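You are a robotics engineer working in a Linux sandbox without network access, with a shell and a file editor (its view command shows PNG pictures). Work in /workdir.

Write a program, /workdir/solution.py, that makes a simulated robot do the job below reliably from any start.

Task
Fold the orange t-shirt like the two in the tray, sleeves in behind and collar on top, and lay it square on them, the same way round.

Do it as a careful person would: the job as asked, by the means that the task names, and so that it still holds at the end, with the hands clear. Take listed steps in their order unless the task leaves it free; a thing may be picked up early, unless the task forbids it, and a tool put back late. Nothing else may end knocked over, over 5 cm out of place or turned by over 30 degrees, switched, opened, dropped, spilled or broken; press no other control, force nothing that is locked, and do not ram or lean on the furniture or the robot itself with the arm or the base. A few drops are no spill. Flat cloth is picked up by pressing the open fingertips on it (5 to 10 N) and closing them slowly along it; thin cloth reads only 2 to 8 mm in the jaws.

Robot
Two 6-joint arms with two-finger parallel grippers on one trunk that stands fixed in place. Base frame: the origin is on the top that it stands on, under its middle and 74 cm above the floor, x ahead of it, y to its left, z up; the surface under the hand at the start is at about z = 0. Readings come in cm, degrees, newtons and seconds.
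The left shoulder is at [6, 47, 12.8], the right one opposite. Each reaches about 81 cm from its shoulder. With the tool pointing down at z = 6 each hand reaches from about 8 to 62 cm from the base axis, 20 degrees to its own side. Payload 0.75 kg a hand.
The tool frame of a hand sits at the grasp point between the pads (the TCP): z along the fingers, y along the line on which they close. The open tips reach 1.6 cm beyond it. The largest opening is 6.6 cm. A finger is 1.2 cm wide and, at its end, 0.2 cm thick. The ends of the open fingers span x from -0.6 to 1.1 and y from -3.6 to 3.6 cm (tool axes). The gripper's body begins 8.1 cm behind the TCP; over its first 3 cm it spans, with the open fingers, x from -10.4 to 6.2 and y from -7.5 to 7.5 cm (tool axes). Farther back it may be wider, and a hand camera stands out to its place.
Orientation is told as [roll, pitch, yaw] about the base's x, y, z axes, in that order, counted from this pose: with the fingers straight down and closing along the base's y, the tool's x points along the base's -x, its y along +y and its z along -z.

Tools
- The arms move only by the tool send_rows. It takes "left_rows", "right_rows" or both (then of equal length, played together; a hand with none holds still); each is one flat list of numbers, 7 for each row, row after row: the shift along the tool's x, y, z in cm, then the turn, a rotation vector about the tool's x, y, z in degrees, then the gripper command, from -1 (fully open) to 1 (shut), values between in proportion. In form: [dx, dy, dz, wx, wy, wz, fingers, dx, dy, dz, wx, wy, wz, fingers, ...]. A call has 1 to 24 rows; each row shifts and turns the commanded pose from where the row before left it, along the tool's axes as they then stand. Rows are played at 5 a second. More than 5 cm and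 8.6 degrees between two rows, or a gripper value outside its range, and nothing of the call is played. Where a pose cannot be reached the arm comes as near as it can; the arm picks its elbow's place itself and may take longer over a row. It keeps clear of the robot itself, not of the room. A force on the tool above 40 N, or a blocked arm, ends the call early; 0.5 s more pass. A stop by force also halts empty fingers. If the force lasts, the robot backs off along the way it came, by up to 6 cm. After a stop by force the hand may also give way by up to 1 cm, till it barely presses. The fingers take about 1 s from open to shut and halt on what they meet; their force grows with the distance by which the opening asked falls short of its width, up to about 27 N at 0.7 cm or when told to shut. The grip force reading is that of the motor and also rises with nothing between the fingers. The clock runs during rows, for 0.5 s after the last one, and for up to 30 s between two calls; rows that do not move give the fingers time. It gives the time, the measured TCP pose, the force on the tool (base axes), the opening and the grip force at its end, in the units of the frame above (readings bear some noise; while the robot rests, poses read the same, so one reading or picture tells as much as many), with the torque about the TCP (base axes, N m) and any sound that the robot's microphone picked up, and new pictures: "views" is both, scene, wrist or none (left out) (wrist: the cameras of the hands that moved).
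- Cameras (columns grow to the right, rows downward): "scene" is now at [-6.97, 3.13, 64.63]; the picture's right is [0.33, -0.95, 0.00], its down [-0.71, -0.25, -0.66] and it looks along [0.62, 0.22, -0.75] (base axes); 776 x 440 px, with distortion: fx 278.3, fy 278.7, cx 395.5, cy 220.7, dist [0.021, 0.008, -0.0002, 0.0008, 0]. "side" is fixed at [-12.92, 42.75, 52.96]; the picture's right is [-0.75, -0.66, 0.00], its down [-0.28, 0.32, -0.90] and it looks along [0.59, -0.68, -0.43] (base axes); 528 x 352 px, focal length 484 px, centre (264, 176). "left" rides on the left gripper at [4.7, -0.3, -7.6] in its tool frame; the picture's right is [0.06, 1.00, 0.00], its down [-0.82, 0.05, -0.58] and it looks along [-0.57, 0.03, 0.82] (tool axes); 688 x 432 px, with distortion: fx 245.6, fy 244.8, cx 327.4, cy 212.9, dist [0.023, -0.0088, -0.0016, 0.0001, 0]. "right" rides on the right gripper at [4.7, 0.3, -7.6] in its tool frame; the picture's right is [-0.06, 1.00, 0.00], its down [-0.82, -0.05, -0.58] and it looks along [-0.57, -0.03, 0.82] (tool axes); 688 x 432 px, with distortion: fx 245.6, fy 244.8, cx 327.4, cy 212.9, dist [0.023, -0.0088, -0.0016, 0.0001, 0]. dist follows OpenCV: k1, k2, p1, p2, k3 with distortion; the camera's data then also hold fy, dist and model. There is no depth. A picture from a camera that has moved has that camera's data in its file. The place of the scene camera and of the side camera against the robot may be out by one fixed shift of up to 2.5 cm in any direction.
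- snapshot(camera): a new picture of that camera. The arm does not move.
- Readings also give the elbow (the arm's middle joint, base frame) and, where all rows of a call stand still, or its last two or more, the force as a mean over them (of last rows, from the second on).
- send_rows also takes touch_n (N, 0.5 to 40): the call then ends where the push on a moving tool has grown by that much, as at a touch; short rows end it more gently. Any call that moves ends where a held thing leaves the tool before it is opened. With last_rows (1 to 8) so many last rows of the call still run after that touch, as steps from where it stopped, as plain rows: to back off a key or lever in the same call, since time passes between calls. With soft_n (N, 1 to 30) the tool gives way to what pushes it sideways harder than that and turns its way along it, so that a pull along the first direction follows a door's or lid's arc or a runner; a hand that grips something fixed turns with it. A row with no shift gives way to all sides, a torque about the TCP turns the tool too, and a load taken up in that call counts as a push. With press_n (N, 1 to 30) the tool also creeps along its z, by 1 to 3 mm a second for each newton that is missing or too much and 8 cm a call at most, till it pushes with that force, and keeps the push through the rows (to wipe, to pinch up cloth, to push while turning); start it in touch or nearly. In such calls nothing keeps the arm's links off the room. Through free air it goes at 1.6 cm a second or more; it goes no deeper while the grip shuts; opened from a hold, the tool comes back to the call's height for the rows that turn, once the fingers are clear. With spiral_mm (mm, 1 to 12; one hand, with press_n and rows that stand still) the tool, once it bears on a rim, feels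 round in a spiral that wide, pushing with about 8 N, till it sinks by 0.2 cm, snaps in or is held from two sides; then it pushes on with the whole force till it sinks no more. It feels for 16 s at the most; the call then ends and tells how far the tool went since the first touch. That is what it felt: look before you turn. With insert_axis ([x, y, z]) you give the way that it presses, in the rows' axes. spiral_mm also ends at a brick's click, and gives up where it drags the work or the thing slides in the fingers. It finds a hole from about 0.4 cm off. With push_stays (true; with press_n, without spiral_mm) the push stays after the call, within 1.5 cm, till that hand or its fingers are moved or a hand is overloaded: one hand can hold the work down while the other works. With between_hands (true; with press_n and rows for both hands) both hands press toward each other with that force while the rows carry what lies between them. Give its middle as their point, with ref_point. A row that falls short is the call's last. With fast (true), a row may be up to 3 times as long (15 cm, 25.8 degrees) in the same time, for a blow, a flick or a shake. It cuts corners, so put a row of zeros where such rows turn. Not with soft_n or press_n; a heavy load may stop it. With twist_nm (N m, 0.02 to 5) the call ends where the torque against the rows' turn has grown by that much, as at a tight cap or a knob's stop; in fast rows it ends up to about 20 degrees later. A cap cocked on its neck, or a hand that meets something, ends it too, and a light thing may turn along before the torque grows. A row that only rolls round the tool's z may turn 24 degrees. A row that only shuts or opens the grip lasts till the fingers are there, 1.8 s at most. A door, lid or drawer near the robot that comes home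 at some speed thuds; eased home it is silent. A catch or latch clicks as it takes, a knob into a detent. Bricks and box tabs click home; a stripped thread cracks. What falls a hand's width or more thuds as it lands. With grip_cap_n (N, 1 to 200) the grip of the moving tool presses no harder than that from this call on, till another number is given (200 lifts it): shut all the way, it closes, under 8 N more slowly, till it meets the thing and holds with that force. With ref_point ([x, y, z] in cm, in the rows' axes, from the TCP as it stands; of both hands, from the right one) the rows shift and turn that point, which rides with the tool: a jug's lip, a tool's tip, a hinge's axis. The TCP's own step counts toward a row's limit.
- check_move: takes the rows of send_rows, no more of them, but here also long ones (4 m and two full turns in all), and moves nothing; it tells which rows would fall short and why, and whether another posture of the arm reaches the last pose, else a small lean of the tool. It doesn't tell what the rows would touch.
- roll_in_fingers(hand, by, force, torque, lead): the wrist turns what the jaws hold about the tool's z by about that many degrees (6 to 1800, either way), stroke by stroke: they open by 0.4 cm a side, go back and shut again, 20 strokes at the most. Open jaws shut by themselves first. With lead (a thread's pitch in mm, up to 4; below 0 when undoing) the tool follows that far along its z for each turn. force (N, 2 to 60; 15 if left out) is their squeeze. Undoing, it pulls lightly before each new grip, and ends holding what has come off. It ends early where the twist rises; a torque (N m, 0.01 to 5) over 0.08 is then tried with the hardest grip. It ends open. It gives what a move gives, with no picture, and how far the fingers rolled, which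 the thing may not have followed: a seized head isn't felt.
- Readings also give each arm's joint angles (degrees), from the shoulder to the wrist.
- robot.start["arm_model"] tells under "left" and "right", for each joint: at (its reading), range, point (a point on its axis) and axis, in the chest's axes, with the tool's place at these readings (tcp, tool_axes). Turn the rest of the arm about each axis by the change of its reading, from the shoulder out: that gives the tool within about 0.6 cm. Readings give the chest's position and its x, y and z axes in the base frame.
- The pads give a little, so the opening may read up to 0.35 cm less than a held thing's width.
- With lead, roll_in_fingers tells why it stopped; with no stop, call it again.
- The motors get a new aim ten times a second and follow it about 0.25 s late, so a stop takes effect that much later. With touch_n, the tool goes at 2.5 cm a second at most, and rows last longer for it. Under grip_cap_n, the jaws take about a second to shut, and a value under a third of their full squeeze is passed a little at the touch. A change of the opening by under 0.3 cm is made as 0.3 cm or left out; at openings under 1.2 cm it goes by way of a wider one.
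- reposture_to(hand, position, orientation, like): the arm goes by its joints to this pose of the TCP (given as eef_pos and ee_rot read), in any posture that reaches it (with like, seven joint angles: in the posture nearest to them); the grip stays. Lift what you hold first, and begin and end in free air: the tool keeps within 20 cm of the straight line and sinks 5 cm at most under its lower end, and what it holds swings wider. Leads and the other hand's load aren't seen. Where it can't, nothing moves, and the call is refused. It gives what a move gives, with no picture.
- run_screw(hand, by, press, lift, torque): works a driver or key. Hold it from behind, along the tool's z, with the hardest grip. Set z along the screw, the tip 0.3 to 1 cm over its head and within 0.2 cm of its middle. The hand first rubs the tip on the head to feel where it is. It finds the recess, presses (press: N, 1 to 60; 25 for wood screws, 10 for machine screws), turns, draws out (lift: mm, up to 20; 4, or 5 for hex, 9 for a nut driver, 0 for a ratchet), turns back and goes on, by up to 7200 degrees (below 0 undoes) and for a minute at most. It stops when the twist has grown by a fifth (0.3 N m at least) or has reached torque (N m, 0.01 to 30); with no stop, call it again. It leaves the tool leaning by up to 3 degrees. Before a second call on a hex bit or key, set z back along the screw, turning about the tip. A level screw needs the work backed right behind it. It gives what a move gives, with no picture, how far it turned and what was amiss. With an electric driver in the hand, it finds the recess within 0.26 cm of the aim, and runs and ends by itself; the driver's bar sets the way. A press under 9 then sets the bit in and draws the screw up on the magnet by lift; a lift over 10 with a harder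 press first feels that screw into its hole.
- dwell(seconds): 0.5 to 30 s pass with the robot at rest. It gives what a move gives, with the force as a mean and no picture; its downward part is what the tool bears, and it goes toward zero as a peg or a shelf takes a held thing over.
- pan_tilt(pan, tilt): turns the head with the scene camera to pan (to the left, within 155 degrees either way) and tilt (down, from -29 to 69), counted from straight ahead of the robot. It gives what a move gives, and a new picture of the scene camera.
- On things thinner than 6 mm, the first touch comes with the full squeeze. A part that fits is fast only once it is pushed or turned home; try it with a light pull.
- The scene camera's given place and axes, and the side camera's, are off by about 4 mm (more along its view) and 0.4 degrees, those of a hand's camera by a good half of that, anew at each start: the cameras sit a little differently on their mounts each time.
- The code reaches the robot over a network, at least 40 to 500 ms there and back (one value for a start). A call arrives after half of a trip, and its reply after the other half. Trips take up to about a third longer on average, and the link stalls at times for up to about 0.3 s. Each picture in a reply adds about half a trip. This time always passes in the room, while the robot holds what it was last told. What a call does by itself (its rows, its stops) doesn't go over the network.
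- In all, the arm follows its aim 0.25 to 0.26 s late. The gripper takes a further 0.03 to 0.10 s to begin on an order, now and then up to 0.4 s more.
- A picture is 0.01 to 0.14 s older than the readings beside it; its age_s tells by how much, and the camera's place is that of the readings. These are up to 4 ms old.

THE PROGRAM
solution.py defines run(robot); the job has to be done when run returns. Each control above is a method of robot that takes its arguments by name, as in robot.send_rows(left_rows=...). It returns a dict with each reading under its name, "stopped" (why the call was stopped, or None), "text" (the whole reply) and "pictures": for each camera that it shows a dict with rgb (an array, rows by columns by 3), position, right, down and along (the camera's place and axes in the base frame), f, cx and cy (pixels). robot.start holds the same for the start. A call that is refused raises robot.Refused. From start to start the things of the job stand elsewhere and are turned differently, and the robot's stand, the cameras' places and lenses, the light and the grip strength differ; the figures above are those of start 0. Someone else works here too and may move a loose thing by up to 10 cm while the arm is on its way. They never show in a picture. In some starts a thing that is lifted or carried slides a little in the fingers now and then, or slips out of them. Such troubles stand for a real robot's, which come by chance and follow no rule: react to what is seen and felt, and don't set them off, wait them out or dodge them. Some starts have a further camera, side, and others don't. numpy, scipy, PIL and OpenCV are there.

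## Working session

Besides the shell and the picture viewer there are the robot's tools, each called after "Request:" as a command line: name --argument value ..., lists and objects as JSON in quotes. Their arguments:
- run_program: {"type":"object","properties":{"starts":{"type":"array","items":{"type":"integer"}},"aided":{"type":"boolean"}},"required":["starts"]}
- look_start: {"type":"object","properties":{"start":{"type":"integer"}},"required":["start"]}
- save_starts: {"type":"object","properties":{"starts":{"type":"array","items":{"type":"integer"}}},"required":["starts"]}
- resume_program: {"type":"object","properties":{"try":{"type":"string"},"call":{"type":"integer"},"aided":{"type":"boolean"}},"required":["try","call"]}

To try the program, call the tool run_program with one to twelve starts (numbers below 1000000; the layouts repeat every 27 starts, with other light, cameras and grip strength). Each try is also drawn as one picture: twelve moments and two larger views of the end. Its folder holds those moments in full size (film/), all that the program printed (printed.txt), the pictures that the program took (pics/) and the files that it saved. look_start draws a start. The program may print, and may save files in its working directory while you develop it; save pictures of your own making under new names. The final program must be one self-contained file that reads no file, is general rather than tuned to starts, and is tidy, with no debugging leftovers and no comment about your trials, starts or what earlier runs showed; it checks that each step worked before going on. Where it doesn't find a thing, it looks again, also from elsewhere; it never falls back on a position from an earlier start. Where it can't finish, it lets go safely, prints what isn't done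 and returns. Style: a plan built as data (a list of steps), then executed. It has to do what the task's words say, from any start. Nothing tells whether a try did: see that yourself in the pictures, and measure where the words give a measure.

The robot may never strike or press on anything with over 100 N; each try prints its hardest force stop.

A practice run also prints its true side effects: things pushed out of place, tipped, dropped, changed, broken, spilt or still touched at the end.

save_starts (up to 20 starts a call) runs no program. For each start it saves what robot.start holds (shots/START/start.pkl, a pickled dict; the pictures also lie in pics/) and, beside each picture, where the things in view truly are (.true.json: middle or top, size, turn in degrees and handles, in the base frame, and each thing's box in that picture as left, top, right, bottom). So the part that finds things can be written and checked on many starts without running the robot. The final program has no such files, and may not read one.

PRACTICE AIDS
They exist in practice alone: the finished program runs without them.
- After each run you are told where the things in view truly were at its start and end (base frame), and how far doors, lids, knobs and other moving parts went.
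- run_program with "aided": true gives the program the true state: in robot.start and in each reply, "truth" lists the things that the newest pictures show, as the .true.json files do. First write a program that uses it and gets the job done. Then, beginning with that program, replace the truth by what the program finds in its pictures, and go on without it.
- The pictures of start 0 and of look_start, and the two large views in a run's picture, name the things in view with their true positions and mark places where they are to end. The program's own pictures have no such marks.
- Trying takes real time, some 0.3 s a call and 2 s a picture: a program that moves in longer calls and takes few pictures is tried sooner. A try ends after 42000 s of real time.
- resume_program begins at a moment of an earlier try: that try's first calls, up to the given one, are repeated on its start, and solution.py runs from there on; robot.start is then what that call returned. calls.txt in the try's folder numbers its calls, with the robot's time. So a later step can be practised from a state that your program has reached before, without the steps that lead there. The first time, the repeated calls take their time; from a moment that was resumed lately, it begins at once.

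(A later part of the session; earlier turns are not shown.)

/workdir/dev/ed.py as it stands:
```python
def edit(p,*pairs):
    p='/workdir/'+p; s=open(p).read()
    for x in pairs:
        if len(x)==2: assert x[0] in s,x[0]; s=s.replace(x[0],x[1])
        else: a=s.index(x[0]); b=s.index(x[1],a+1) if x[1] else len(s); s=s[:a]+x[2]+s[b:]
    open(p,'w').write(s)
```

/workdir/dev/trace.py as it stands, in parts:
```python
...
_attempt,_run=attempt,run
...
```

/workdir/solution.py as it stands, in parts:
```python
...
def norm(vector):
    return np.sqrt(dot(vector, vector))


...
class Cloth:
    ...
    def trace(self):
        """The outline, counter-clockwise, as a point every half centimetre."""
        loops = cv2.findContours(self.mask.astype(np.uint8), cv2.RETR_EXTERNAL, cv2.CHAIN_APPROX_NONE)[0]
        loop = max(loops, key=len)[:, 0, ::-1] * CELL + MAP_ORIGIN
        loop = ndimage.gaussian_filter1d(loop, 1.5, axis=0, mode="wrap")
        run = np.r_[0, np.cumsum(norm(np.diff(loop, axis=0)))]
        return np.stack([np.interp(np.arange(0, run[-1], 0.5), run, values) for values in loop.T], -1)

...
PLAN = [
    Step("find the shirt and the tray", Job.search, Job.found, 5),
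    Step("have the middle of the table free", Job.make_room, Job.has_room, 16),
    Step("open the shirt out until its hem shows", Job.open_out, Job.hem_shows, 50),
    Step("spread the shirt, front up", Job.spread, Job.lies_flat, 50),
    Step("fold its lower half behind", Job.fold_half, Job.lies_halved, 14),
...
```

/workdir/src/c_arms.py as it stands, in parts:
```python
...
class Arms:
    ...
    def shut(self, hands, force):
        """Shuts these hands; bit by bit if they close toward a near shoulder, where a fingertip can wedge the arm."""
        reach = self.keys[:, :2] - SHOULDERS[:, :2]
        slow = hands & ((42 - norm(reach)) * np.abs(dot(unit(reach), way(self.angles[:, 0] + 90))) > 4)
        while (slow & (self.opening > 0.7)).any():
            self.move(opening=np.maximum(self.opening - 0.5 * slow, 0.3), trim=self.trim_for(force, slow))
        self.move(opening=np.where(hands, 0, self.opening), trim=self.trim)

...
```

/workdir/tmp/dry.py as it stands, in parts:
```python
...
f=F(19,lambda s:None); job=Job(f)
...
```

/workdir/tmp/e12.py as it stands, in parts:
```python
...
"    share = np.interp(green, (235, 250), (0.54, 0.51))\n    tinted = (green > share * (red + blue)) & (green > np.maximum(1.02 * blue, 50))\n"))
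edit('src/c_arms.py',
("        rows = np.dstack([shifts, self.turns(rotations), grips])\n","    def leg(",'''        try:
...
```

```bash
cd /workdir && cat src/e_cloth.py src/f_paths.py
```

```text
# ---------------------------------------------------------------- the shirt

SHIRT_LENGTH, HEM_WIDTH = 43.0, 32.0
SUN_V, SUN_RADIUS, WAVES_V = 13.4, 2.5, 18.1
FOLD_V = 22.6
BULGE = 0.5


def yoke(across):
    """How far the shirt's upper edge lies below the collar's peaks, so far from its middle."""
    return np.interp(np.abs(across), (0, 2.5, 5.4, 14.8), (1.2, 1, 0, 4))


def find_print(image, mask):
    """The shirt's frame according to the sun and waves on its chest, or None if they don't show whole."""
    red, green, blue = channels(image)
    pale = (2 * green + blue) / (3 * red + 1)
    ring = way(np.arange(0, 360, 20))

    def rim(middles, width):
        inner, outer = (sample(pale, middles[:, None] + (SUN_RADIUS + side * width) * ring) for side in (-1, 1))
        return inner - outer

    middles = MAP[(depth_in(hull(mask)) > 0) & (depth_in((green > 0.86 * red) & (green < 1.15 * red)) > 1.3)]
    roundness = np.percentile(rim(middles, 1.1), 15, axis=-1)
    if roundness.max(initial=0) < 0.13:
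        return None
    middles = middles[norm(middles - middles[roundness.argmax()]) < 1.5]
    frames = np.r_[middles[rim(middles, 0.5).mean(-1).argmax()], 0] + grid([0], [0], range(0, 360, 4))
    spots = placed(frames, grid(np.arange(-1, 1.1, 0.25) + WAVES_V - SUN_V, np.arange(-3.5, 3.6, 0.5)))
    ripple = pale - blur(pale, 0.4)
    strength = sample(blur(np.abs(ripple), 0.4), spots) / roundness.max()
    best = np.sqrt(strength).mean(-1).argmax()
    if np.percentile(strength[best], 20) < 0.03:
        return None
    along_x, along_y = (sample(slope, spots[best]) for slope in np.gradient(ripple))
    down = wrap(np.angle(np.sum((along_x + 1j * along_y) ** 2), deg=True), 2 * frames[best, 2]) / 2
    return np.r_[frames[best, :2] - SUN_V * way(down), down]


def near(points, others, radius=7):
    return norm(points[:, None] - np.reshape(others, (-1, 2))).min(-1, initial=np.inf) < radius


class Cloth:
    """The orange shirt as it is seen from above."""

    def __init__(self, image, mask):
        self.frame = find_print(image, mask)
        if self.frame is not None:
            mask = mask | (off_box(np.r_[at(self.frame, 15.5), self.frame[2]], MAP, 4.5) < 0.5)
        self.mask = largest(blur(ndimage.binary_fill_holes(mask), 0.35) > 0.5)
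        self.cells = MAP[self.mask]
        self.middle = self.cells.mean(0)
        self.area = area(self.mask)
        self.edge = self.trace()

    def trace(self):
        """The outline, counter-clockwise, as a point every half centimetre."""
        loops = cv2.findContours(self.mask.astype(np.uint8), cv2.RETR_EXTERNAL, cv2.CHAIN_APPROX_NONE)[0]
        loop = max(loops, key=len)[:, 0, ::-1] * CELL + MAP_ORIGIN
        loop = ndimage.gaussian_filter1d(loop, 1.5, axis=0, mode="wrap")
        run = np.r_[0, np.cumsum(norm(np.diff(loop, axis=0)))]
        return np.stack([np.interp(np.arange(0, run[-1], 0.5), run, values) for values in loop.T], -1)

    def corners(self):
        """Where along the outline it has corners, and the angles inside them."""
        before, after = (np.roll(self.edge, shift, 0) - self.edge for shift in (8, -8))
        angles = (heading(before) - heading(after)) % 360
        places = np.flatnonzero((angles == ndimage.minimum_filter1d(angles, 11, mode="wrap")) & (angles < 140))
        return places, angles[places]

    def inside(self, point, radius=3.8):
        """The middle of the cloth that lies within this radius of a point of its edge."""
        return self.cells[norm(self.cells - point) < radius].mean(0)

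    def corner_pairs(self, held):
        """Pairs of corners to hang the shirt from, each with a penalty.

        Sharp corners far apart along one side serve best, and better than those that were last held.
        """
        places, angles = self.corners()
        points = self.edge[places]
        stale = near(points, held)
        for pair in map(list, combinations(range(len(points)), 2)):
            gap = points[pair[1]] - points[pair[0]]
            share = np.mean(local(np.r_[points[pair[0]], heading(gap)], self.cells)[:, 1] > 0)
            penalty = (angles[pair].sum() / 20 + (0, 3, 30)[stale[pair].sum()] + 12 * min(share, 1 - share)
                       + max(28 - norm(gap * (0.8, 1)), 0))
            yield penalty, points[pair]

    def hem(self, held):
        """The two ends of the hem, a straight edge between two parallel sides; None if it doesn't lie open."""
        places = self.corners()[0]
        best, least = None, 5.5
        for first, last in grid(places, places).astype(int):
            stretch = np.roll(self.edge, -first, 0)[:(last - first) % len(self.edge) + 1]
            ends = stretch[[0, -1]]
            width, inward = norm(ends[1] - ends[0]), np.r_[ends.mean(0), heading(ends[1] - ends[0]) + 90]
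            if not 23 < width < 35 or (self.frame is not None and local(self.frame, inward[:2])[0] < 31):
                continue
            bow = np.abs(local(inward, stretch)[:, 0] + 0.7).mean()
            starts = grid((4, 8, 12, 15), [0])
            widths = np.r_[width, self.extent(inward, starts, 90) + self.extent(inward, starts, -90)]
            fault = (bow / 1.1) ** 2 + np.mean(((widths + 1 - HEM_WIDTH) / 2.8) ** 2)
            if self.frame is not None:
                fault /= 1.5
            elif self.area < 1200:
                fault += (1, 3, 7)[near(ends, held).sum()]
            if fault < least:
                best, least = ends, fault
        return best

    def extent(self, frame, starts, direction, convex=False):
        """How far the cloth goes on from each of these local points in a local direction."""
        steps = np.arange(0, 45, CELL)
        rays = placed(frame, starts)[:, None] + steps[:, None] * way(frame[2] + direction)
        return steps[(sample(hull(self.mask) if convex else self.mask, rays) < 0.5).argmax(-1)]

    def outermost(self, frame, starts, direction):
        """Like extent, but on past any gap, such as a hand in front of the cloth."""
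        steps = np.arange(22, 0, -CELL / 2)
        rays = placed(frame, starts)[:, None] + steps[:, None] * way(frame[2] + direction)
        return ((sample(self.mask, rays) > 0.5) * (steps + CELL * 0.75)).max(-1)

    def flat(self, tolerance):
        """The shirt's frame if it lies front up with its outline true within the tolerance, else None."""
        if self.frame is None:
            return None
        frame, levels = self.frame, np.arange(24, 35)
        for _ in range(3):
            left, right = (self.extent(frame, grid(levels, [0]), side) for side in (90, -90))
            slope, offset = np.polyfit(levels - SUN_V, (left - right) / 2, 1)
            frame = self.turned(frame[2] - self.frame[2] + np.degrees(np.clip(slope, -0.3, 0.3)))
        sleeves = [self.extent(frame, grid([9, 12, 15], [0]), side).max() for side in (90, -90)]
        length = 20 + self.extent(frame, grid([20], [-11, 11]), 0).min()
        flaws = (HEM_WIDTH - 0.5 - (left + right).min(), (left + right).max() - HEM_WIDTH - 2, abs(offset) / 2,
                 (SHIRT_LENGTH - 1.5 - length) / 2, (19.5 - min(sleeves)) / 2.5, self.yoke_flaw(frame) / 2)
        return frame if max(flaws) < tolerance else None

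    def halved(self):
        """The shirt's frame and length if it lies front up with its lower half behind, else None."""
        if self.frame is None:
            return None
        body = self.cells[np.abs(local(self.frame, self.cells)[:, 1]) < 12]
        turns = np.arange(-25, 25.1, 0.5)
        frame = self.turned(turns[np.ptp(body @ way(self.frame[2] + turns).T, axis=0).argmin()])
        top, length = np.percentile(local(frame, body)[:, 0], (0, 100))
        sides = [self.extent(frame, grid([8, 13, 18], [0]), side, convex=True).min() for side in (90, -90)]
        square = abs(length - FOLD_V - 0.7) < 1.7 and abs(top) < 3 and min(sides) > 11.5
        neck, misshape = self.neck(np.r_[at(frame, 11), frame[2]])
        return (frame, length) if square and self.yoke_flaw(frame) < 2 and abs(neck) < 1.8 and misshape < 0.7 else None

    def neck(self, frame):
        """How far to the left of the frame's axis the collar lies, and by how much its outline is out of shape."""
        across, shifts = np.arange(-7, 7.1, 0.5), np.arange(-4, 4.1, CELL)
        tops = np.array([self.extent(frame, grid([0], across + shift), 180) + yoke(across) for shift in shifts])
        misshape = (tops - 0.7 * np.outer(tops @ across / (across @ across), across)).std(-1)
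        return shifts[misshape.argmin()], misshape.min()

    def margins(self, pile):
        """How far the cloth passes the pile's left and right side, its fold and its collar, all along each."""
        stations = np.arange(-7, 7.1)
        sides = [self.outermost(pile, grid(stations + 1, [0]), side) - PILE_WIDTH / 2 - BULGE for side in (90, -90)]
        fold, top = (self.outermost(pile, grid([0], -stations), end) - PILE_LENGTH / 2 for end in (0, 180))
        return np.array(sides + [fold - BULGE, top + yoke(stations) - CELL])

    def untidiness(self, pile):
        """The worst way in which the folded shirt differs from the pile under it, as a share of what is allowed."""
        margins, (neck, misshape) = self.margins(pile), self.neck(pile)
        halves = np.stack([np.median(margins[:, :8], -1), np.median(margins[:, 7:], -1)], -1)
        edges, skews = halves.max(-1), np.diff(halves)
        sticking_out = margins - halves.mean(-1, keepdims=True) - skews * np.linspace(-1, 1, margins.shape[-1])
        faults = (np.abs(halves).max() / 2.5, np.abs(edges[::2] + edges[1::2]).max() / 2.5, np.abs(skews).max() / 2.2,
                  sticking_out.max() / 1.8, -sticking_out.min() / 2.5, abs(neck) / 2.2, misshape / 0.7)
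        return max(faults)

    def yoke_flaw(self, frame):
        """By how much the collar and the shoulders fall short of their outline."""
        across = np.arange(-10, 10.1)
        return (10 - self.extent(frame, grid([10], across), 180) - yoke(across).clip(0.5)).max() - 1

    def turned(self, angle):
        """The print's frame, turned about the print."""
        frame = np.r_[at(self.frame, SUN_V), self.frame[2] + angle]
        return np.r_[at(frame, -SUN_V), frame[2]]


def find_cloth(picture, error, palette, table):
    """The shirt on the table; a heap hides some of the top behind it, which is not taken for cloth."""
    image = from_above(picture, error, 0.7)
    mask = palette.shirt_mask(image, table)
    if area(mask) < 400:
        mask &= ndimage.binary_fill_holes(palette.orange_mask(from_above(picture, error, 3)))
    return Cloth(image, mask) if area(mask & table) > 80 else None


def find_packet(picture, error, palette, tray, loft=1.0):
    """The shirt where it lies on the pile, thickest at its fold; all that looks warm in front of the tray is of it."""
    camera = np.asarray(picture["position"])
    image = from_above(picture, error, PILE_TOP + loft * (1 + 0.07 * local(tray, MAP)[..., 0].clip(-11, 11)))
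    behind = camera[:2] + (MAP - camera[:2]) * camera[2] / (camera[2] - PILE_TOP - loft)
    in_front = off_tray(tray, behind) < -1
    mask = palette.orange_mask(image) | morph(warm_mask(image) & ~green_mask(image) & in_front, cv2.MORPH_OPEN, 0.5)
    mask = largest(ndimage.binary_fill_holes(mask & (off_tray(tray, MAP) < 4)), in_front)
    return Cloth(image, mask) if area(mask) > 80 else None


# ---------------------------------------------------------------- paths of the hands
# Each function gives the keys of one movement, for one frame or for many at once. A pair's frame
# lies between the two hands, and its side is 1 or -1 as the cloth is to lie ahead of them or behind.

HEM_SPAN, SIDE_SPAN = 27.5, 15.0
SIDE_U, SHOULDER_GRIP_V, FOLD_GRIP_INSET = 9.3, 6.0, 2.4
HANDS_V = (SHOULDER_GRIP_V - FOLD_GRIP_INSET) / 2


def raised(keys, height):
    """These keys so much higher, except for a hand that is parked."""
    keys = keys.copy()
    keys[..., 2] += height * at_work(keys)
    return keys


def outward(hand, points):
    return heading(points - SHOULDERS[hand, :2])


def pair_frame(left, right):
    return np.r_[(left + right) / 2, wrap(heading(left - right) - 90)]


def crosswise(frame, ahead, collar):
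    """The frame of a pair of hands that stand along a shirt; collar is 1 with the left hand at that end, else -1."""
    return np.concatenate([at(frame, ahead), wrap(frame[..., 2:3] + 90 * collar)], -1)


def trailing(hand, frame):
    """One hand hangs the shirt up and lays it along the frame's axis."""
    stops = ((at(frame, -22), 53, 45), (at(frame, -24), 46, 35), (at(frame, 23), 1.5, 0))
    return [alone(hand, key(point, z, outward(hand, point), lean, give=FREE)) for point, z, lean in stops]


def spreading(frame, side, length, span):
    """Both hands hang the shirt up by two corners and draw it out over this length."""
    start = length - np.where(side > 0, 10, 4)
    return [abreast(frame, side * ahead, z, span, 10, side * tilt, give) for ahead, z, tilt, give in
            ((start, 50, 0, LOOSE), (length, 41, 0, LOOSE), (4, 4, 10, STEADY), (0, 1.2, 20, STEADY))]


def halving(frame, side, span):
    """Both hands hang the shirt up by the line of its fold and lay it down, the collar to that side."""
    return [abreast(frame, side * ahead, z, span, 10, side * tilt) for ahead, z, tilt in
            ((24, 26, 0), (22, 21, 0), (0, 1.8, 35))]


def side_pinch(frame, side, span):
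    """Both hands stand on the line along which one side of the halved shirt is to be folded."""
    return abreast(frame, -side * SIDE_U, 0, span, 22, 0, LEVEL)


def zigzag(frame, side, collar, span, outward_by=0, turn=0):
    """Both hands lay the far side on the pile, turn back over it and end with the held side tucked under.

    The far side can be laid farther outward, and turned about the middle of its fold. The hand
    at the fold's end has the stiffer cloth, so it is carried a little higher and farther back.
    """
    keys, fold_hand = [], int(collar > 0)
    for ahead, z, tilt, share in ((-5.6, 31, 0, 1), (11.9, 17, 0, 1), (2.6, 9.6, 18, 0.45), (-6.3, 3, 35, 0)):
        fold = at(frame, side * (PILE_WIDTH / 2 + share * outward_by))
        fold = np.concatenate([fold, frame[..., 2:] + share * turn], -1)
        keys.append(abreast(fold, side * (ahead - PILE_WIDTH / 2), PILE_TOP + z, span, 22, side * tilt, CLOSE))
        keys[-1][..., fold_hand, :2] -= side * 1.5 * (1 - share) * way(frame[..., 2])
        keys[-1][..., fold_hand, 2] += share
    return keys


def patting(frame, ahead, span, z):
    """Both hands press one side of the folded shirt down and rise again."""
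    return [abreast(frame, ahead, PILE_TOP + height, span, 41 - 1.1 * span, 0, CLOSE) for height in (8, z, 8)]


def tray_route(start, goal, delay, bow):
    """Frames of the tray on a way that bulges by the bow; with a delay above 1 it turns late, below 1 early."""
    turn = wrap(goal[2] - start[2])
    return [np.concatenate([start[:2] + share * (goal - start)[:2] + np.sqrt(4 * share * (1 - share)) * bow,
                            start[2] + turn * share ** np.asarray(delay)[..., None]], -1)
            for share in np.linspace(0, 1, 11)]


def trailed(route, rim):
    """Where the tray really goes: it swings in behind the hand at this rim, as far as the soft grip lets it."""
    frames, grip = route[:1], (way(rim) * TRAY_HALF).T
    for frame in route[1:]:
        hand, tail = at(frame, *grip), at(frames[-1], *(-8 * way(rim).T))
        angle = frame[:, 2] + wrap(heading(hand - tail) - rim - frame[:, 2]).clip(-12, 12)
        frames.append(np.c_[at(np.c_[hand, angle], *-grip), angle])
    return frames


def hauling(hand, route, rim, flip):
    """One hand leads the tray by the middle of the rim that faces this way."""
    reach, yaw = np.where(rim % 180 == 0, *TRAY_HALF) - 0.15, route[0][..., 2] + rim + 90 * flip
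    yaw = wrap(yaw, outward(hand, route[0][..., :2])) - route[0][..., 2]
    return [alone(hand, key(frame[..., :2] + reach[..., None] * way(frame[..., 2] + rim), 0.3,
                            frame[..., 2] + yaw, 0, 10 * flip, (2, 8, 5))) for frame in route]


# ---------------------------------------------------------------- choosing places

FLAT_SPOTS = covering([(-2, -15), (22, -15), (30, -22), (40, -14), (40, 14), (30, 22), (22, 15), (-2, 15)], 6)
HALVED_SPOTS = covering([(-2, -15), (11, -23), (22, -14), (22, 14), (11, 23), (-2, 15)], 5)
TRAILED_SPOTS = covering(box(-26, 26, 9), 6)
TRAY_RIM = border(TRAY_OUTLINE, 3)[0]
WORK_SPOT = np.array([30.0, 0.0])


def crowding(room, frames, spots, mirror=(1, 1), margin=2.0):
    """A penalty for each frame in which these spots come too near the edge of the free room."""
    points = spots * np.stack(np.broadcast_arrays(*mirror), -1)[..., None, :]
    free = sample(room, at(frames[..., None, :3], points[..., 0], points[..., 1]))
    return (np.maximum(margin - free, 0) ** 2).sum(-1)


def scraping(trays):
    """A penalty for each of these frames of the tray in which it comes near the robot."""
    return 10 * np.maximum(2 - off_robot(placed(trays, TRAY_RIM)).min(-1), 0) ** 3


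def best_of(candidates, what):
    """The cheapest of several (cost, choice) pairs."""
    cost, choice = min(candidates, key=lambda candidate: candidate[0])
    if not np.isfinite(cost):
        raise Setback(f"the arms have no way to {what}")
    return choice


def reach_pair(points):
    """The frame in which the two hands best reach these two points on the table."""
    frames = np.array([pair_frame(*points), pair_frame(*points[::-1])])
    span = norm(points[0] - points[1])
    return cheapest(frames, (frames[:, 2] / 45) ** 2, lambda some: effort(abreast(some, 0, 0, span, 10, 0, LEVEL)))


def place_trail(room, hand):
    options = grid(range(14, 48, 4), range(-28, 29, 4), range(-180, 180, 15))
    bias = (crowding(room, options, TRAILED_SPOTS) + (norm(options[:, :2] - WORK_SPOT) / 8) ** 2
            + 8 * way(options[:, 2])[:, 0] ** 2)
    return cheapest(options, bias, lambda some: effort(*trailing(hand, some)))


def place_spread(room, sides, span):
    options = grid(range(6, 60, 2), range(-28, 29, 4), range(-75, 76, 15), sides, (42, 46, 50))
    options = options[norm(at(options, 20 * options[:, 3]) - WORK_SPOT) < 22]
    options = options[off_robot(placed(options, box(-3, 3, span / 2))).min(-1) > 4.5]
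    side, length = options[:, 3:].T
    swept = grid((0.6, 0.8, 1), range(-15, 16, 5))
    hanging = at(options[:, None], (side * length)[:, None] * swept[:, 0], swept[:, 1])
    bias = (crowding(room, options, FLAT_SPOTS, (side, max(span / 34, 1)), 1.0) + 2.5 * (50 - length)
            + 4 * crowding(room, options, grid((-3, 2), (-span / 2, span / 2)), (side, 1), 3.5)
            + 2 * (np.maximum(3 - off_robot(hanging), 0) ** 2).sum(-1)
            + (at(options, 20 * side)[:, 1] / 7) ** 2 + (options[:, 2] / 35) ** 2 + 60 * (side < 0))

    def cost(some):
        regrip = effort(abreast(some, -some[:, 3], 0, span, 10, 0, LEVEL))
        retreat = abreast(some, -3 * some[:, 3], 8, span, 10, 20 * some[:, 3])
        return effort(*spreading(some, some[:, 3], some[:, 4], span), retreat) + regrip.clip(0, 40)

    return cheapest(options, bias, cost)


def screening(pile, side):
    """A penalty for folding toward this side if the hand at the collar then hides the pile from the camera."""
    return 9 * (side > 0 and pile[:2] @ way(pile[2]) > 0)


def place_halved(room, pile, side, collar, span):
    options = grid(range(10, 50, 3), range(-32, 33, 3), range(-90, 91, 15))
    shirts = np.c_[at(options, side * FOLD_V), options[:, 2] + 90 + 90 * side]
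    options = np.c_[options, crosswise(shirts, SHOULDER_GRIP_V + SIDE_SPAN / 2, collar)]
    options = options[np.abs(options[:, 5]) < 70]
    bias = (crowding(room, options, HALVED_SPOTS, (side, 1), 3.0) + (norm(options[:, 3:5] - WORK_SPOT) / 8) ** 2
            + (options[:, 2] / 60) ** 2 + (options[:, 5] / 40) ** 2)

    def cost(some):
        later = [effort(side_pinch(some[:, 3:], either, SIDE_SPAN)) + screening(pile, either) for either in (1, -1)]
        path = halving(some, side, span) + [abreast(some, -3 * side, 8, span, 10, 35 * side)]
        return effort(*path) + np.minimum(*later) + np.maximum(*later).clip(0, 30) / 3

    return cheapest(options, bias, cost)


def laying_effort(piles, collar, sides):
    """How awkward it is to lay the shirt on piles that lie like these, from the better side and the worse."""
    efforts = [effort(*zigzag(crosswise(piles, HANDS_V, collar), side, collar, SIDE_SPAN)) for side in sides]
    return np.min(efforts, 0) + np.max(efforts, 0).clip(0, 30) / 3


def place_tray(room, tray, collar, sides=(1, -1)):
    options = grid(range(22, 40, 3), range(-26, 27, 4), np.arange(-60, 61, 10) - 90 * collar)
    bias = (5 * crowding(room, options, TRAY_RIM) + (norm(options[:, :2] - tray[:2]) / 5) ** 2
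            + (wrap(options[:, 2] - tray[2]) / 22) ** 2 + np.maximum(20 - np.abs(options[:, 1]), 0))
    return cheapest(options, bias, lambda some: laying_effort(some, collar, sides), batch=40)


def choose_haul(room, hand, tray, pile, goal, whim):
    """The cost, route and keys of this hand's best way to slide the tray; the whim varies the choice."""
    def route(some):
        return tray_route(tray, goal, some[..., 2], some[..., 3:])

    def cost(some):
        return effort(*hauling(hand, route(some)[::2], *some.T[:2]), between=0)

    options = grid((0, 90, 180, 270), (1, -1), (0.5, 1, 2.5), (-3, 0, 3), (-3, 0, 3))
    pushed = np.maximum(-way(tray[2] + options[:, 0]) @ (goal - tray)[:2], 0)
    gap = off_box(pile, placed(tray, way(options[:, 0]) * TRAY_HALF), (PILE_LENGTH / 2, PILE_WIDTH / 2))
    really = trailed(route(options), options[:, 0])
    bias = (sum(crowding(room, frames, TRAY_RIM, margin=1.0) + scraping(frames) for frames in route(options) + really)
            + (wrap(really[-1][:, 2] - goal[2]) / 4) ** 2
            + np.abs(np.log(options[:, 2])) + norm(options[:, 3:]) + pushed / 10 + 6 * (options[:, 0] == 180)
            + 12 * (3.5 - gap).clip(0, 2) ** 2 + whim(len(options)) + np.repeat(whim(8), len(options) // 8))
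    least, option = cheapest(options, bias, cost)
    return least, (route(option), hauling(hand, route(option), *option[:2]))
```

```bash
cd /workdir && cat dev/build.sh dev/dry.py dev/x34.py dev/trace.py dev/seen.py dev/ed.py
```

```text
#!/bin/bash
cd /workdir; cat src/[a-y]_*.py dev/spy.py dev/trace.py "$@" > solution.py; python3 -m py_compile solution.py
# usage: dry.py 032_start65 : runs solution.py against the pictures of an earlier try
import sys,glob; sys.path.insert(0,'/workdir/dev')
exec(open('/workdir/solution.py').read())
from fake import Fake
from cam import loadpic
measure=lambda *a:None
for src in sys.argv[1:]:
    d='/workdir/runs/'+src; seq=[sorted(glob.glob(f"{d}/v{st['k']:03d}_*scene.png"))[0] for st in pickle.load(open(d+'/states.pkl','rb'))]
    class F(Fake):
        def out(s,cam=None):
            r=Fake.out(s,cam); r['pictures']={'scene':s.pic}; r['left_gripper_width']=r['right_gripper_width']=.3; r['left_wrist_force']=r['right_wrist_force']=[0,0,20]; return r
    f=F(int(src.split('start')[1])%27,lambda s:None); _look=Job.look
    def look(job):
        if not seq: raise TimeUp
        f.pic=loadpic(seq.pop(0)); _look(job)
    Job.look=look
    def attempt(job,act,name):
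        t=time.time(); t0=f.t; _attempt(job,act,name); log(act.__name__,f'cpu {time.time()-t:.1f} sim {f.t-t0:.0f}',[int(bool(s.holds(job))) for s in PLAN],job.tray)
    try: _run(f)
    except TimeUp: pass
    Job.look=_look
LIMIT=620; NOREDO=False
def measure(job,tag,side,collar):
    t=job.robot.truth; o,g=t['orange t-shirt'],t['folded green t-shirt']; P=np.r_[g['centre'][:2],g['yaw']-90]; s=-side*collar
    if 'corners' not in o: log('M',tag,'no corners'); return
    c=np.c_[local(P,np.array(o['corners'])[:,:2])*(1,s),np.array(o['corners'])[:,2]]; q=np.array([c[(c[:,:2]@d).argmax()] for d in ((-1,-1),(1,-1),(-1,1),(1,1))])
    log('M',tag,collar,side,np.r_[q[:,1],q[[0,2,1,3],0],local(P,o['neck'][:2])*(1,s),o['top_z']])
_lay,_fs=Job.lay_square,Job.fold_sides
def lay_square(self,side,collar,span): self.sc=(side,collar); _lay(self,side,collar,span)
def fold_sides(self):
    _fs(self)
    if self.robot.truth: measure(self,'fin',*self.sc)
Job.fold_sides=fold_sides; Job.lay_square=lay_square
PLAN[6]=PLAN[6]._replace(act=fold_sides)
# ---- development only: logs what the job believes after each attempt
_attempt,_run=attempt,run
LIMIT=250; NOREDO=True; NORETURN=False
class TimeUp(Exception): pass
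def attempt(job,act,name):
    r=job.robot
    if job.arms.reading['time_s']-r.start['time_s']>LIMIT: raise TimeUp
    if NOREDO and job.on_pile() and (NORETURN or act is not Job.return_tray): raise TimeUp
    log('>>>',act.__name__); k0=r.k
    _attempt(job,act,name)
    c=job.cloth
    st=dict(k0=k0,k=r.k,act=act.__name__,t=job.arms.reading['time_s'],truth=dict(r.truth),**{k:getattr(job,k,None) for k in ('error','tray','home','pile_in_tray','held','spreads','openings','tray_taken')})
    if job.table is not None and not os.path.exists('env.pkl') and INRUN: pickle.dump(dict(table=job.table,palette=vars(job.palette)),open('env.pkl','wb'))
    if c is not None:
        st.update(edge=c.edge,frame=c.frame,hem=job.hem(),flat=job.flat_frame(),halved=c.halved(),on_pile=job.on_pile(),area=c.area,laid=job.lies_on_pile())
        log('   area',round(c.area),'frame',c.frame,'hem',st['hem'],'flat',st['flat'],'halved',st['halved'] and round(st['halved'][1],1),'tray',job.tray,'laid',st['laid'],'flaws',np.array(DEBUG,float) if c.frame is not None else '')
    STATES.append(st)
    if INRUN: pickle.dump(STATES,open('states.pkl','wb'))
STATES=[]
def run(robot):
    try: _run(Spy(robot))
    except TimeUp: log('TIME UP')
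    except Exception:
        import traceback; log(traceback.format_exc())
# usage: seen.py RUN [starts] [--story] : judges clean runs from their pics/ alone
__name__='x'
exec(open('/workdir/dev/packets.py').read())
import argparse
ap=argparse.ArgumentParser(); ap.add_argument('run'); ap.add_argument('starts',nargs='*'); ap.add_argument('--story',action='store_true'); ap.add_argument('--ppc',type=float,default=2.2); ap.add_argument('--cols',type=int,default=0); ap.add_argument('--box',default='0,62,-38,52'); ap.add_argument('--range',default='0,9999'); ap.add_argument('--final',action='store_true')
A=ap.parse_args(); ims=[]
ds=[f'/workdir/runs/{A.run}_start{s}' for s in A.starts] or sorted(glob.glob(f'/workdir/runs/{A.run}_start*'),key=lambda d:int(d.split('start')[1]))
num=lambda f:int(os.path.basename(f).split('_')[0])
def parked(pic,err):
    im=from_above(pic,err,0); return area((im.max(-1)<95)&(norm(MAP-(30,0))<20))<250 and area((im.max(-1)<95)&(off_box(np.r_[32.,-30,0],MAP,(8,10))<0))<30
for d in ds:
    s=d.split('start')[1]; fs=sorted(glob.glob(d+'/pics/*_scene.png'),key=num)[1:]
    job=Job.__new__(Job); job.tray=job.home=job.pile_in_tray=job.error=job.cloth=None; job.surveyed=job.tray_taken=False
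    for f in fs:
        job.picture=loadpic(f)
        if job.locate(): break
    err=job.error
    if A.story:
        lo,hi=map(int,A.range.split(','))
        ims+=[Canvas(from_above(loadpic(f),err,.7),*map(float,A.box.split(',')),A.ppc,f'{s}:{num(f)}').im for f in fs if lo<=num(f)<=hi]; continue
    job.tray_taken=True; first=True; nums=[num(f) for f in fs]
    for f in fs:
        pic=job.picture=loadpic(f)
        if num(f)+1 not in nums and num(f)+2 not in nums and f!=fs[-1]: continue
        job.locate()
        if not job.on_pile(): first=True; continue
        if not first: continue
        first=False
        P=job.pile(); c=job.cloth; m=c.margins(P)
        print(s,num(f),'untidy %.2f'%c.untidiness(P),'L,R,fold,top',np.median(m,-1).round(1),'max',m.max(-1).round(1),'min',m.min(-1).round(1),'neck',np.round(c.neck(P),2))
        im,g=framed(pic,err,P,5.9,ppc=8); cv2.polylines(im,[g(box(-11.45,11.45,9.45))],True,(255,255,255),1); txt(im,f'{s}:{num(f)} {c.untidiness(P):.2f}'); ims.append(im)
mont(ims,'/workdir/tmp/m.png',A.cols or (8 if A.story else 6))
def edit(p,*pairs):
    p='/workdir/'+p; s=open(p).read()
    for x in pairs:
        if len(x)==2: assert x[0] in s,x[0]; s=s.replace(x[0],x[1])
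        else: a=s.index(x[0]); b=s.index(x[1],a+1) if x[1] else len(s); s=s[:a]+x[2]+s[b:]
    open(p,'w').write(s)
```

```bash
cd /workdir && python3 - <<'E'
import sys; sys.path.insert(0,'dev')
from ed import edit
edit('src/c_arms.py',("((42 - norm(reach))","((44 - norm(reach))"))
edit('dev/trace.py',("    _attempt(job,act,name)\n","    ok=_attempt(job,act,name)\n"),("open('states.pkl','wb'))\n","open('states.pkl','wb'))\n    return ok\n"))
edit('dev/dry.py',("t0=f.t; _attempt(job,act,name);","t0=f.t; ok=_attempt(job,act,name);"),("for s in PLAN],job.tray)","for s in PLAN],job.tray); return ok"))
E
awk 'length>120{print FILENAME": "FNR}' src/*.py; dev/build.sh dev/x34.py; timeout 500 python3 dev/dry.py 043_start147 2>&1 | tail -30; cat src/[a-y]_*.py > solution.py; python3 -m py_compile solution.py; rm -rf tmp/src_051; cp -r src tmp/src_051; wc solution.py
```

```text
search cpu 0.8 sim 3 [1, 1, 0, 0, 0, 0, 0, 0] [31.8, 37.3, -2.0]
open_out cpu 1.8 sim 19 [1, 1, 1, 0, 0, 0, 0, 0] [31.9, 37.3, -2.1]
spread cpu 1.5 sim 19 [1, 1, 1, 1, 0, 0, 0, 0] [31.8, 37.3, -2.1]
fold_half cpu 2.7 sim 18 [1, 1, 0, 0, 1, 0, 0, 0] [31.8, 37.3, -2.1]
draw_tray cpu 1.9 sim 18 [1, 0, 0, 0, 1, 1, 0, 0] [30.9, 22.7, 54.4]
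fold_sides cpu 2.5 sim 36 [1, 0, 0, 0, 0, 0, 1, 0] [31.0, 22.8, 54.5]
return_tray cpu 2.2 sim 13 [1, 1, 0, 0, 0, 0, 1, 1] [33.9, 36.7, -5.4]
The shirt lies folded on the pile, and the tray is in its place.
 1462  8932 72276 solution.py
```

Request:
run_program --starts '[429,430,431,432,435,438,441,445,447,449,452,454]' --aided false

```text
start 429: the program ran to its end; ended at 199 s after 74 calls; force stops 0; side effects: none; picture: runs/051_start429/film.png
truly, at the start (base frame, cm): orange t-shirt middle [35.6, 0.0, 3.4], its own corners (two of the hem, then the upper outer ends) [[36.3, 4.9, 0.1], [37.7, -1.6, 0.1], [40.6, -8.0, 0.1], [30.3, 5.8, 0.1]], the middle of its top edge [37.6, -2.7, 6.2], 18% lying open; folded green t-shirt middle [36.5, 41.2, 3.5], turned 106.0 degrees; folded blue t-shirt middle [35.5, 39.9, 1.4], turned 103.0 degrees; ironing tray middle [37.3, 41.0, 0.7], turned 104.0 degrees
truly, at the end (base frame, cm): orange t-shirt middle [36.9, 41.3, 5.8], its own corners (two of the hem, then the upper outer ends) [[31.3, 34.8, 4.7], [29.0, 39.8, 4.7], [34.3, 37.8, 4.6], [32.7, 41.4, 6.1]], the middle of its top edge [26.7, 36.8, 4.7], 30% lying open; folded green t-shirt middle [36.2, 41.1, 3.5], turned 108.0 degrees; folded blue t-shirt middle [35.3, 39.8, 1.4], turned 105.0 degrees; ironing tray middle [36.8, 40.8, 0.7], turned 107.0 degrees
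The shirt lies folded on the pile, and the tray is in its place.

start 430: the program ran to its end; ended at 592 s after 243 calls; force stops 0; side effects: none; picture: runs/051_start430/film.png
truly, at the start (base frame, cm): orange t-shirt middle [33.0, 1.2, 3.4], its own corners (two of the hem, then the upper outer ends) [[36.1, 5.2, 0.1], [34.0, -1.2, 0.1], [33.1, -8.2, 0.1], [31.4, 9.0, 0.1]], the middle of its top edge [33.2, -2.1, 6.2], 18% lying open; folded green t-shirt middle [33.1, 45.3, 3.5], turned 91.0 degrees; folded blue t-shirt middle [32.1, 45.0, 1.4], turned 88.0 degrees; ironing tray middle [33.8, 44.8, 0.7], turned 90.0 degrees
truly, at the end (base frame, cm): orange t-shirt middle [34.7, 44.2, 5.8], its own corners (two of the hem, then the upper outer ends) [[25.5, 41.0, 4.7], [26.2, 44.8, 4.7], [36.7, 43.7, 5.3], [30.0, 46.6, 5.6]], the middle of its top edge [23.6, 44.2, 4.8], 27% lying open; folded green t-shirt middle [33.4, 43.7, 3.5], turned 97.0 degrees; folded blue t-shirt middle [32.2, 42.8, 1.4], turned 95.0 degrees; ironing tray middle [34.0, 43.1, 0.7], turned 96.0 degrees
Setback while trying to have the middle of the table free: a hand has no hold on the tray
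Setback while trying to have the middle of the table free: a finger has come down on the tray's rim or the pile
Setback while trying to have the middle of the table free: a hand has no hold on the tray
Setback while trying to have the middle of the table free: a finger has come down on the tray's rim or the pile
Setback while trying to have the middle of the table free: a finger has come down on the tray's rim or the pile
Setback while trying to have the middle of the table free: a finger has come down on the tray's rim or the pile
Setback while trying to have the middle of the table free: a hand has no hold on the tray
Setback while trying to have the middle of the table free: stopped in row 4 (left hand): the held thing left the tool; the commanded pose is now the measured one
Setback while trying to have the middle of the table free: a hand has no hold on the tray
The shirt lies folded on the pile, and the tray is in its place.

start 431: the program ran to its end; ended at 735 s after 313 calls; force stops 0; side effects: none; picture: runs/051_start431/film.png
truly, at the start (base frame, cm): orange t-shirt middle [15.1, 15.2, 3.4], its own corners (two of the hem, then the upper outer ends) [[11.4, 11.8, 0.1], [14.5, 17.7, 0.1], [16.5, 24.5, 0.1], [15.4, 7.2, 0.1]], the middle of its top edge [15.4, 18.5, 6.2], 18% lying open; folded green t-shirt middle [8.0, -23.8, 3.5], turned -92.0 degrees; folded blue t-shirt middle [9.0, -23.4, 1.4], turned -94.0 degrees; ironing tray middle [7.3, -23.3, 0.7], turned -93.0 degrees
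truly, at the end (base frame, cm): orange t-shirt middle [6.8, -25.9, 6.0], its own corners (two of the hem, then the upper outer ends) [[15.6, -24.1, 4.8], [11.2, -24.4, 5.1], [6.5, -23.4, 4.6], [11.8, -29.4, 5.5]], the middle of its top edge [18.4, -28.6, 4.7], 28% lying open; folded green t-shirt middle [9.1, -25.4, 3.5], turned -94.0 degrees; folded blue t-shirt middle [10.1, -25.2, 1.4], turned -97.0 degrees; ironing tray middle [8.6, -24.5, 0.7], turned -95.0 degrees
Setback while trying to draw the tray within reach of both hands: a hand fell short of its place
Setback while trying to fold its lower half behind: a hand fell short of its place
Setback while trying to open the shirt out until its hem shows: stopped in row 1 (right hand): the held thing left the tool; the commanded pose is now the measured one
The shirt lies folded on the pile, and the tray is in its place.

start 432: the program ran to its end; ended at 170 s after 63 calls; force stops 0; side effects: none; picture: runs/051_start432/film.png
truly, at the start (base frame, cm): orange t-shirt middle [31.6, -2.0, 3.4], its own corners (two of the hem, then the upper outer ends) [[34.9, 1.8, 0.1], [32.6, -4.4, 0.1], [31.4, -11.4, 0.1], [30.4, 5.9, 0.1]], the middle of its top edge [31.8, -5.3, 6.2], 18% lying open; folded green t-shirt middle [35.6, 39.0, 3.5], turned 86.0 degrees; folded blue t-shirt middle [34.6, 38.9, 1.4], turned 84.0 degrees; ironing tray middle [36.3, 38.4, 0.7], turned 85.0 degrees
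truly, at the end (base frame, cm): orange t-shirt middle [36.8, 39.0, 5.8], its own corners (two of the hem, then the upper outer ends) [[29.7, 38.6, 5.6], [28.8, 42.3, 4.7], [35.0, 34.9, 4.6], [35.2, 40.4, 5.4]], the middle of its top edge [25.5, 39.9, 4.8], 28% lying open; folded green t-shirt middle [36.0, 39.2, 3.5], turned 84.0 degrees; folded blue t-shirt middle [35.0, 39.4, 1.4], turned 81.0 degrees; ironing tray middle [36.4, 38.7, 0.7], turned 82.0 degrees
The shirt lies folded on the pile, and the tray is in its place.

start 435: the program ran to its end; ended at 323 s after 158 calls; force stops 0; side effects: none; picture: runs/051_start435/film.png
truly, at the start (base frame, cm): orange t-shirt middle [7.7, -22.7, 3.4], its own corners (two of the hem, then the upper outer ends) [[11.5, -19.4, 0.1], [8.3, -25.2, 0.1], [6.1, -32.0, 0.1], [7.5, -14.8, 0.1]], the middle of its top edge [7.4, -26.0, 6.2], 18% lying open
truly, at the end (base frame, cm): orange t-shirt middle [28.0, 8.7, 5.7], its own corners (two of the hem, then the upper outer ends) [[18.0, 12.5, 5.2], [23.8, 16.2, 4.7], [24.1, 6.4, 4.6], [26.1, 13.2, 5.4]], the middle of its top edge [22.1, 18.1, 5.1], 29% lying open; folded green t-shirt middle [27.3, 9.1, 3.5], turned 37.0 degrees; folded blue t-shirt middle [26.6, 9.7, 1.4], turned 34.0 degrees
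Setback while trying to spread the shirt, front up: stopped in row 1 (left hand): the held thing left the tool; the commanded pose is now the measured one
Setback while trying to spread the shirt, front up: stopped in row 1 (left hand): the held thing left the tool; the commanded pose is now the measured one
Setback while trying to fold the sleeves in behind and lay the shirt on the pile: stopped in row 1 (right hand): the held thing left the tool; the commanded pose is now the measured one
The shirt lies folded on the pile, and the tray is in its place.

start 438: the program ran to its end; ended at 684 s after 245 calls; force stops 0; side effects: none; picture: runs/051_start438/film.png
truly, at the start (base frame, cm): orange t-shirt middle [27.5, 0.1, 3.4], its own corners (two of the hem, then the upper outer ends) [[29.6, 4.7, 0.1], [29.1, -1.9, 0.1], [29.9, -9.0, 0.1], [24.2, 7.3, 0.1]], the middle of its top edge [28.6, -3.0, 6.2], 18% lying open; folded green t-shirt middle [36.1, 35.9, 3.5], turned 83.0 degrees; folded blue t-shirt middle [35.2, 36.0, 1.4], turned 81.0 degrees; ironing tray middle [36.8, 35.3, 0.7], turned 82.0 degrees
truly, at the end (base frame, cm): orange t-shirt middle [37.3, 35.3, 5.9], its own corners (two of the hem, then the upper outer ends) [[30.6, 31.7, 5.8], [29.6, 35.9, 4.7], [38.7, 31.6, 4.6], [34.2, 37.6, 5.8]], the middle of its top edge [25.3, 36.5, 5.0], 29% lying open; folded green t-shirt middle [36.0, 35.5, 3.5], turned 83.0 degrees; folded blue t-shirt middle [35.0, 35.7, 1.4], turned 81.0 degrees; ironing tray middle [36.5, 35.0, 0.7], turned 82.0 degrees
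Setback while trying to open the shirt out until its hem shows: stopped in row 1 (right hand): the held thing left the tool; the commanded pose is now the measured one
Setback while trying to open the shirt out until its hem shows: stopped in row 1 (right hand): the held thing left the tool; the commanded pose is now the measured one
Setback while trying to open the shirt out until its hem shows: stopped in row 1 (right hand): the held thing left the tool; the commanded pose is now the measured one
The shirt lies folded on the pile, and the tray is in its place.

start 441: the program ran to its end; ended at 205 s after 81 calls; force stops 0; side effects: none; picture: runs/051_start441/film.png
truly, at the start (base frame, cm): orange t-shirt middle [39.3, -2.4, 3.4], its own corners (two of the hem, then the upper outer ends) [[41.2, 2.3, 0.1], [41.0, -4.3, 0.1], [42.1, -11.4, 0.1], [35.7, 4.7, 0.1]], the middle of its top edge [40.5, -5.4, 6.2], 18% lying open; folded green t-shirt middle [34.8, 41.9, 3.5], turned 78.0 degrees; folded blue t-shirt middle [33.8, 41.8, 1.4], turned 75.0 degrees; ironing tray middle [35.3, 41.3, 0.7], turned 77.0 degrees
truly, at the end (base frame, cm): orange t-shirt middle [36.1, 42.2, 5.8], its own corners (two of the hem, then the upper outer ends) [[28.0, 43.2, 5.2], [30.3, 44.7, 4.7], [33.7, 38.6, 4.9], [35.0, 47.1, 5.5]], the middle of its top edge [25.2, 45.5, 4.7], 28% lying open; folded green t-shirt middle [34.9, 42.5, 3.5], turned 76.0 degrees; folded blue t-shirt middle [34.0, 42.3, 1.4], turned 74.0 degrees; ironing tray middle [35.4, 41.9, 0.7], turned 75.0 degrees
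The shirt lies folded on the pile, and the tray is in its place.

start 445: the program ran to its end; ended at 823 s after 392 calls; force stops 0; side effects: none; picture: runs/051_start445/film.png
truly, at the start (base frame, cm): orange t-shirt middle [37.4, -10.7, 3.4], its own corners (two of the hem, then the upper outer ends) [[33.8, -7.2, 0.1], [39.9, -9.9, 0.1], [46.8, -11.6, 0.1], [29.5, -11.4, 0.1]], the middle of its top edge [40.7, -10.8, 6.2], 18% lying open; folded green t-shirt middle [13.1, 22.6, 3.5], turned 136.0 degrees; folded blue t-shirt middle [12.7, 21.5, 1.4], turned 134.0 degrees; ironing tray middle [14.0, 22.7, 0.7], turned 135.0 degrees
truly, at the end (base frame, cm): orange t-shirt middle [28.7, -25.0, 1.1], its own corners (two of the hem, then the upper outer ends) [[37.9, -32.7, 2.3], [16.1, -27.1, 0.1], [13.7, -26.3, 1.8], [38.7, -32.2, 0.1]], the middle of its top edge [26.8, -35.6, 0.2], 43% lying open; folded green t-shirt middle [14.5, 21.9, 3.5], turned 136.0 degrees; folded blue t-shirt middle [14.0, 20.9, 1.4], turned 133.0 degrees; ironing tray middle [15.1, 22.1, 0.7], turned 134.0 degrees
Setback while trying to open the shirt out until its hem shows: a hand has no hold on the shirt
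Setback while trying to open the shirt out until its hem shows: a hand has no hold on the shirt
Setback while trying to open the shirt out until its hem shows: stopped in row 1 (right hand): the held thing left the tool; the commanded pose is now the measured one
Setback while trying to open the shirt out until its hem shows: stopped in row 1 (right hand): the held thing left the tool; the commanded pose is now the measured one
Setback while trying to fold the sleeves in behind and lay the shirt on the pile: stopped in row 1 (right hand): the held thing left the tool; the commanded pose is now the measured one
Setback while trying to fold the sleeves in behind and lay the shirt on the pile: stopped in row 1 (right hand): the held thing left the tool; the commanded pose is now the measured one
Setback while trying to fold the sleeves in behind and lay the shirt on the pile: stopped in row 1 (right hand): the held thing left the tool; the commanded pose is now the measured one
Setback while trying to fold the sleeves in behind and lay the shirt on the pile: stopped in row 1 (right hand): the held thing left the tool; the commanded pose is now the measured one
Setback while trying to fold the sleeves in behind and lay the shirt on the pile: stopped in row 1 (right hand): the held thing left the tool; the commanded pose is now the measured one
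Setback while trying to fold the sleeves in behind and lay the shirt on the pile: stopped in row 1 (right hand): the held thing left the tool; the commanded pose is now the measured one
Setback while trying to fold the sleeves in behind and lay the shirt on the pile: stopped in row 1 (right hand): the held thing left the tool; the commanded pose is now the measured one
Setback while trying to fold the sleeves in behind and lay the shirt on the pile: stopped in row 1 (right hand): the held thing left the tool; the commanded pose is now the measured one
Setback while trying to fold the sleeves in behind and lay the shirt on the pile: stopped in row 1 (right hand): the held thing left the tool; the commanded pose is now the measured one
Setback while trying to fold the sleeves in behind and lay the shirt on the pile: stopped in row 1 (right hand): the held thing left the tool; the commanded pose is now the measured one
Not done: fold the sleeves in behind and lay the shirt on the pile

start 447: the program ran to its end; ended at 170 s after 72 calls; force stops 0; side effects: none; picture: runs/051_start447/film.png
truly, at the start (base frame, cm): orange t-shirt middle [33.1, -7.6, 3.4], its own corners (two of the hem, then the upper outer ends) [[34.1, -2.7, 0.1], [35.1, -9.3, 0.1], [37.4, -16.0, 0.1], [28.2, -1.3, 0.1]], the middle of its top edge [34.8, -10.4, 6.2], 18% lying open; folded green t-shirt middle [29.7, 30.1, 3.5], turned 84.0 degrees; folded blue t-shirt middle [28.7, 30.4, 1.4], turned 81.0 degrees; ironing tray middle [30.3, 29.6, 0.7], turned 82.0 degrees
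truly, at the end (base frame, cm): orange t-shirt middle [32.4, 29.9, 5.7], its own corners (two of the hem, then the upper outer ends) [[21.9, 28.3, 4.7], [25.5, 30.5, 4.7], [32.2, 25.4, 4.6], [31.0, 32.3, 6.0]], the middle of its top edge [21.0, 31.9, 4.7], 28% lying open; folded green t-shirt middle [30.8, 29.9, 3.5], turned 81.0 degrees; folded blue t-shirt middle [29.8, 30.0, 1.4], turned 79.0 degrees; ironing tray middle [31.3, 29.3, 0.7], turned 80.0 degrees
The shirt lies folded on the pile, and the tray is in its place.

start 449: the program ran to its end; ended at 686 s after 293 calls; force stops 0; side effects: none; picture: runs/051_start449/film.png
truly, at the start (base frame, cm): orange t-shirt middle [37.2, -8.1, 3.4], its own corners (two of the hem, then the upper outer ends) [[37.2, -3.0, 0.1], [39.5, -9.3, 0.1], [43.3, -15.3, 0.1], [31.1, -3.0, 0.1]], the middle of its top edge [39.5, -10.5, 6.2], 18% lying open; folded green t-shirt middle [38.5, 32.0, 3.5], turned 96.0 degrees; folded blue t-shirt middle [37.3, 31.3, 1.4], turned 94.0 degrees; ironing tray middle [39.2, 31.6, 0.7], turned 95.0 degrees
truly, at the end (base frame, cm): orange t-shirt middle [39.8, 31.2, 5.8], its own corners (two of the hem, then the upper outer ends) [[32.1, 26.9, 4.7], [30.4, 30.7, 4.7], [38.3, 26.6, 5.7], [37.1, 35.2, 6.6]], the middle of its top edge [29.0, 27.9, 4.7], 28% lying open; folded green t-shirt middle [38.8, 30.4, 3.5], turned 103.0 degrees; folded blue t-shirt middle [37.8, 29.2, 1.4], turned 101.0 degrees; ironing tray middle [39.4, 30.1, 0.7], turned 102.0 degrees
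Setback while trying to open the shirt out until its hem shows: a hand has no hold on the shirt
Setback while trying to spread the shirt, front up: stopped in row 1 (left hand): the held thing left the tool; the commanded pose is now the measured one
Setback while trying to spread the shirt, front up: stopped in row 1 (left hand): the held thing left the tool; the commanded pose is now the measured one
The shirt lies folded on the pile, and the tray is in its place.

start 452: the program ran to its end; ended at 176 s after 75 calls; force stops 0; side effects: none; picture: runs/051_start452/film.png
truly, at the start (base frame, cm): orange t-shirt middle [26.4, -1.1, 3.4], its own corners (two of the hem, then the upper outer ends) [[26.6, 3.9, 0.1], [28.7, -2.4, 0.1], [32.0, -8.6, 0.1], [20.6, 4.3, 0.1]], the middle of its top edge [28.6, -3.6, 6.2], 18% lying open; folded green t-shirt middle [35.1, 37.6, 3.5], turned 80.0 degrees; folded blue t-shirt middle [34.2, 38.0, 1.4], turned 78.0 degrees; ironing tray middle [35.7, 37.0, 0.7], turned 79.0 degrees
truly, at the end (base frame, cm): orange t-shirt middle [37.0, 37.5, 5.7], its own corners (two of the hem, then the upper outer ends) [[28.1, 38.9, 4.7], [29.2, 40.2, 4.7], [36.3, 33.2, 4.7], [36.0, 39.6, 5.8]], the middle of its top edge [25.8, 39.6, 5.0], 28% lying open; folded green t-shirt middle [35.6, 38.3, 3.5], turned 77.0 degrees; folded blue t-shirt middle [34.7, 38.6, 1.4], turned 75.0 degrees; ironing tray middle [36.1, 37.7, 0.7], turned 76.0 degrees
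The shirt lies folded on the pile, and the tray is in its place.

start 454: the program ran to its end; ended at 211 s after 85 calls; force stops 0; side effects: none; picture: runs/051_start454/film.png
truly, at the start (base frame, cm): orange t-shirt middle [30.0, -5.0, 3.4], its own corners (two of the hem, then the upper outer ends) [[33.8, -1.7, 0.1], [30.7, -7.6, 0.1], [28.5, -14.3, 0.1], [29.9, 2.9, 0.1]], the middle of its top edge [29.7, -8.3, 6.2], 18% lying open; folded green t-shirt middle [37.9, 32.7, 3.5], turned 100.0 degrees; folded blue t-shirt middle [36.8, 31.7, 1.4], turned 97.0 degrees; ironing tray middle [38.7, 32.4, 0.7], turned 99.0 degrees
truly, at the end (base frame, cm): orange t-shirt middle [38.9, 33.8, 5.8], its own corners (two of the hem, then the upper outer ends) [[29.4, 25.5, 4.8], [32.9, 29.2, 4.7], [35.8, 30.0, 4.7], [37.5, 36.8, 6.3]], the middle of its top edge [28.2, 32.4, 4.8], 28% lying open; folded green t-shirt middle [38.1, 33.2, 3.5], turned 100.0 degrees; folded blue t-shirt middle [37.0, 32.1, 1.4], turned 97.0 degrees; ironing tray middle [38.8, 32.8, 0.7], turned 99.0 degrees
The shirt lies folded on the pile, and the tray is in its place.
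```

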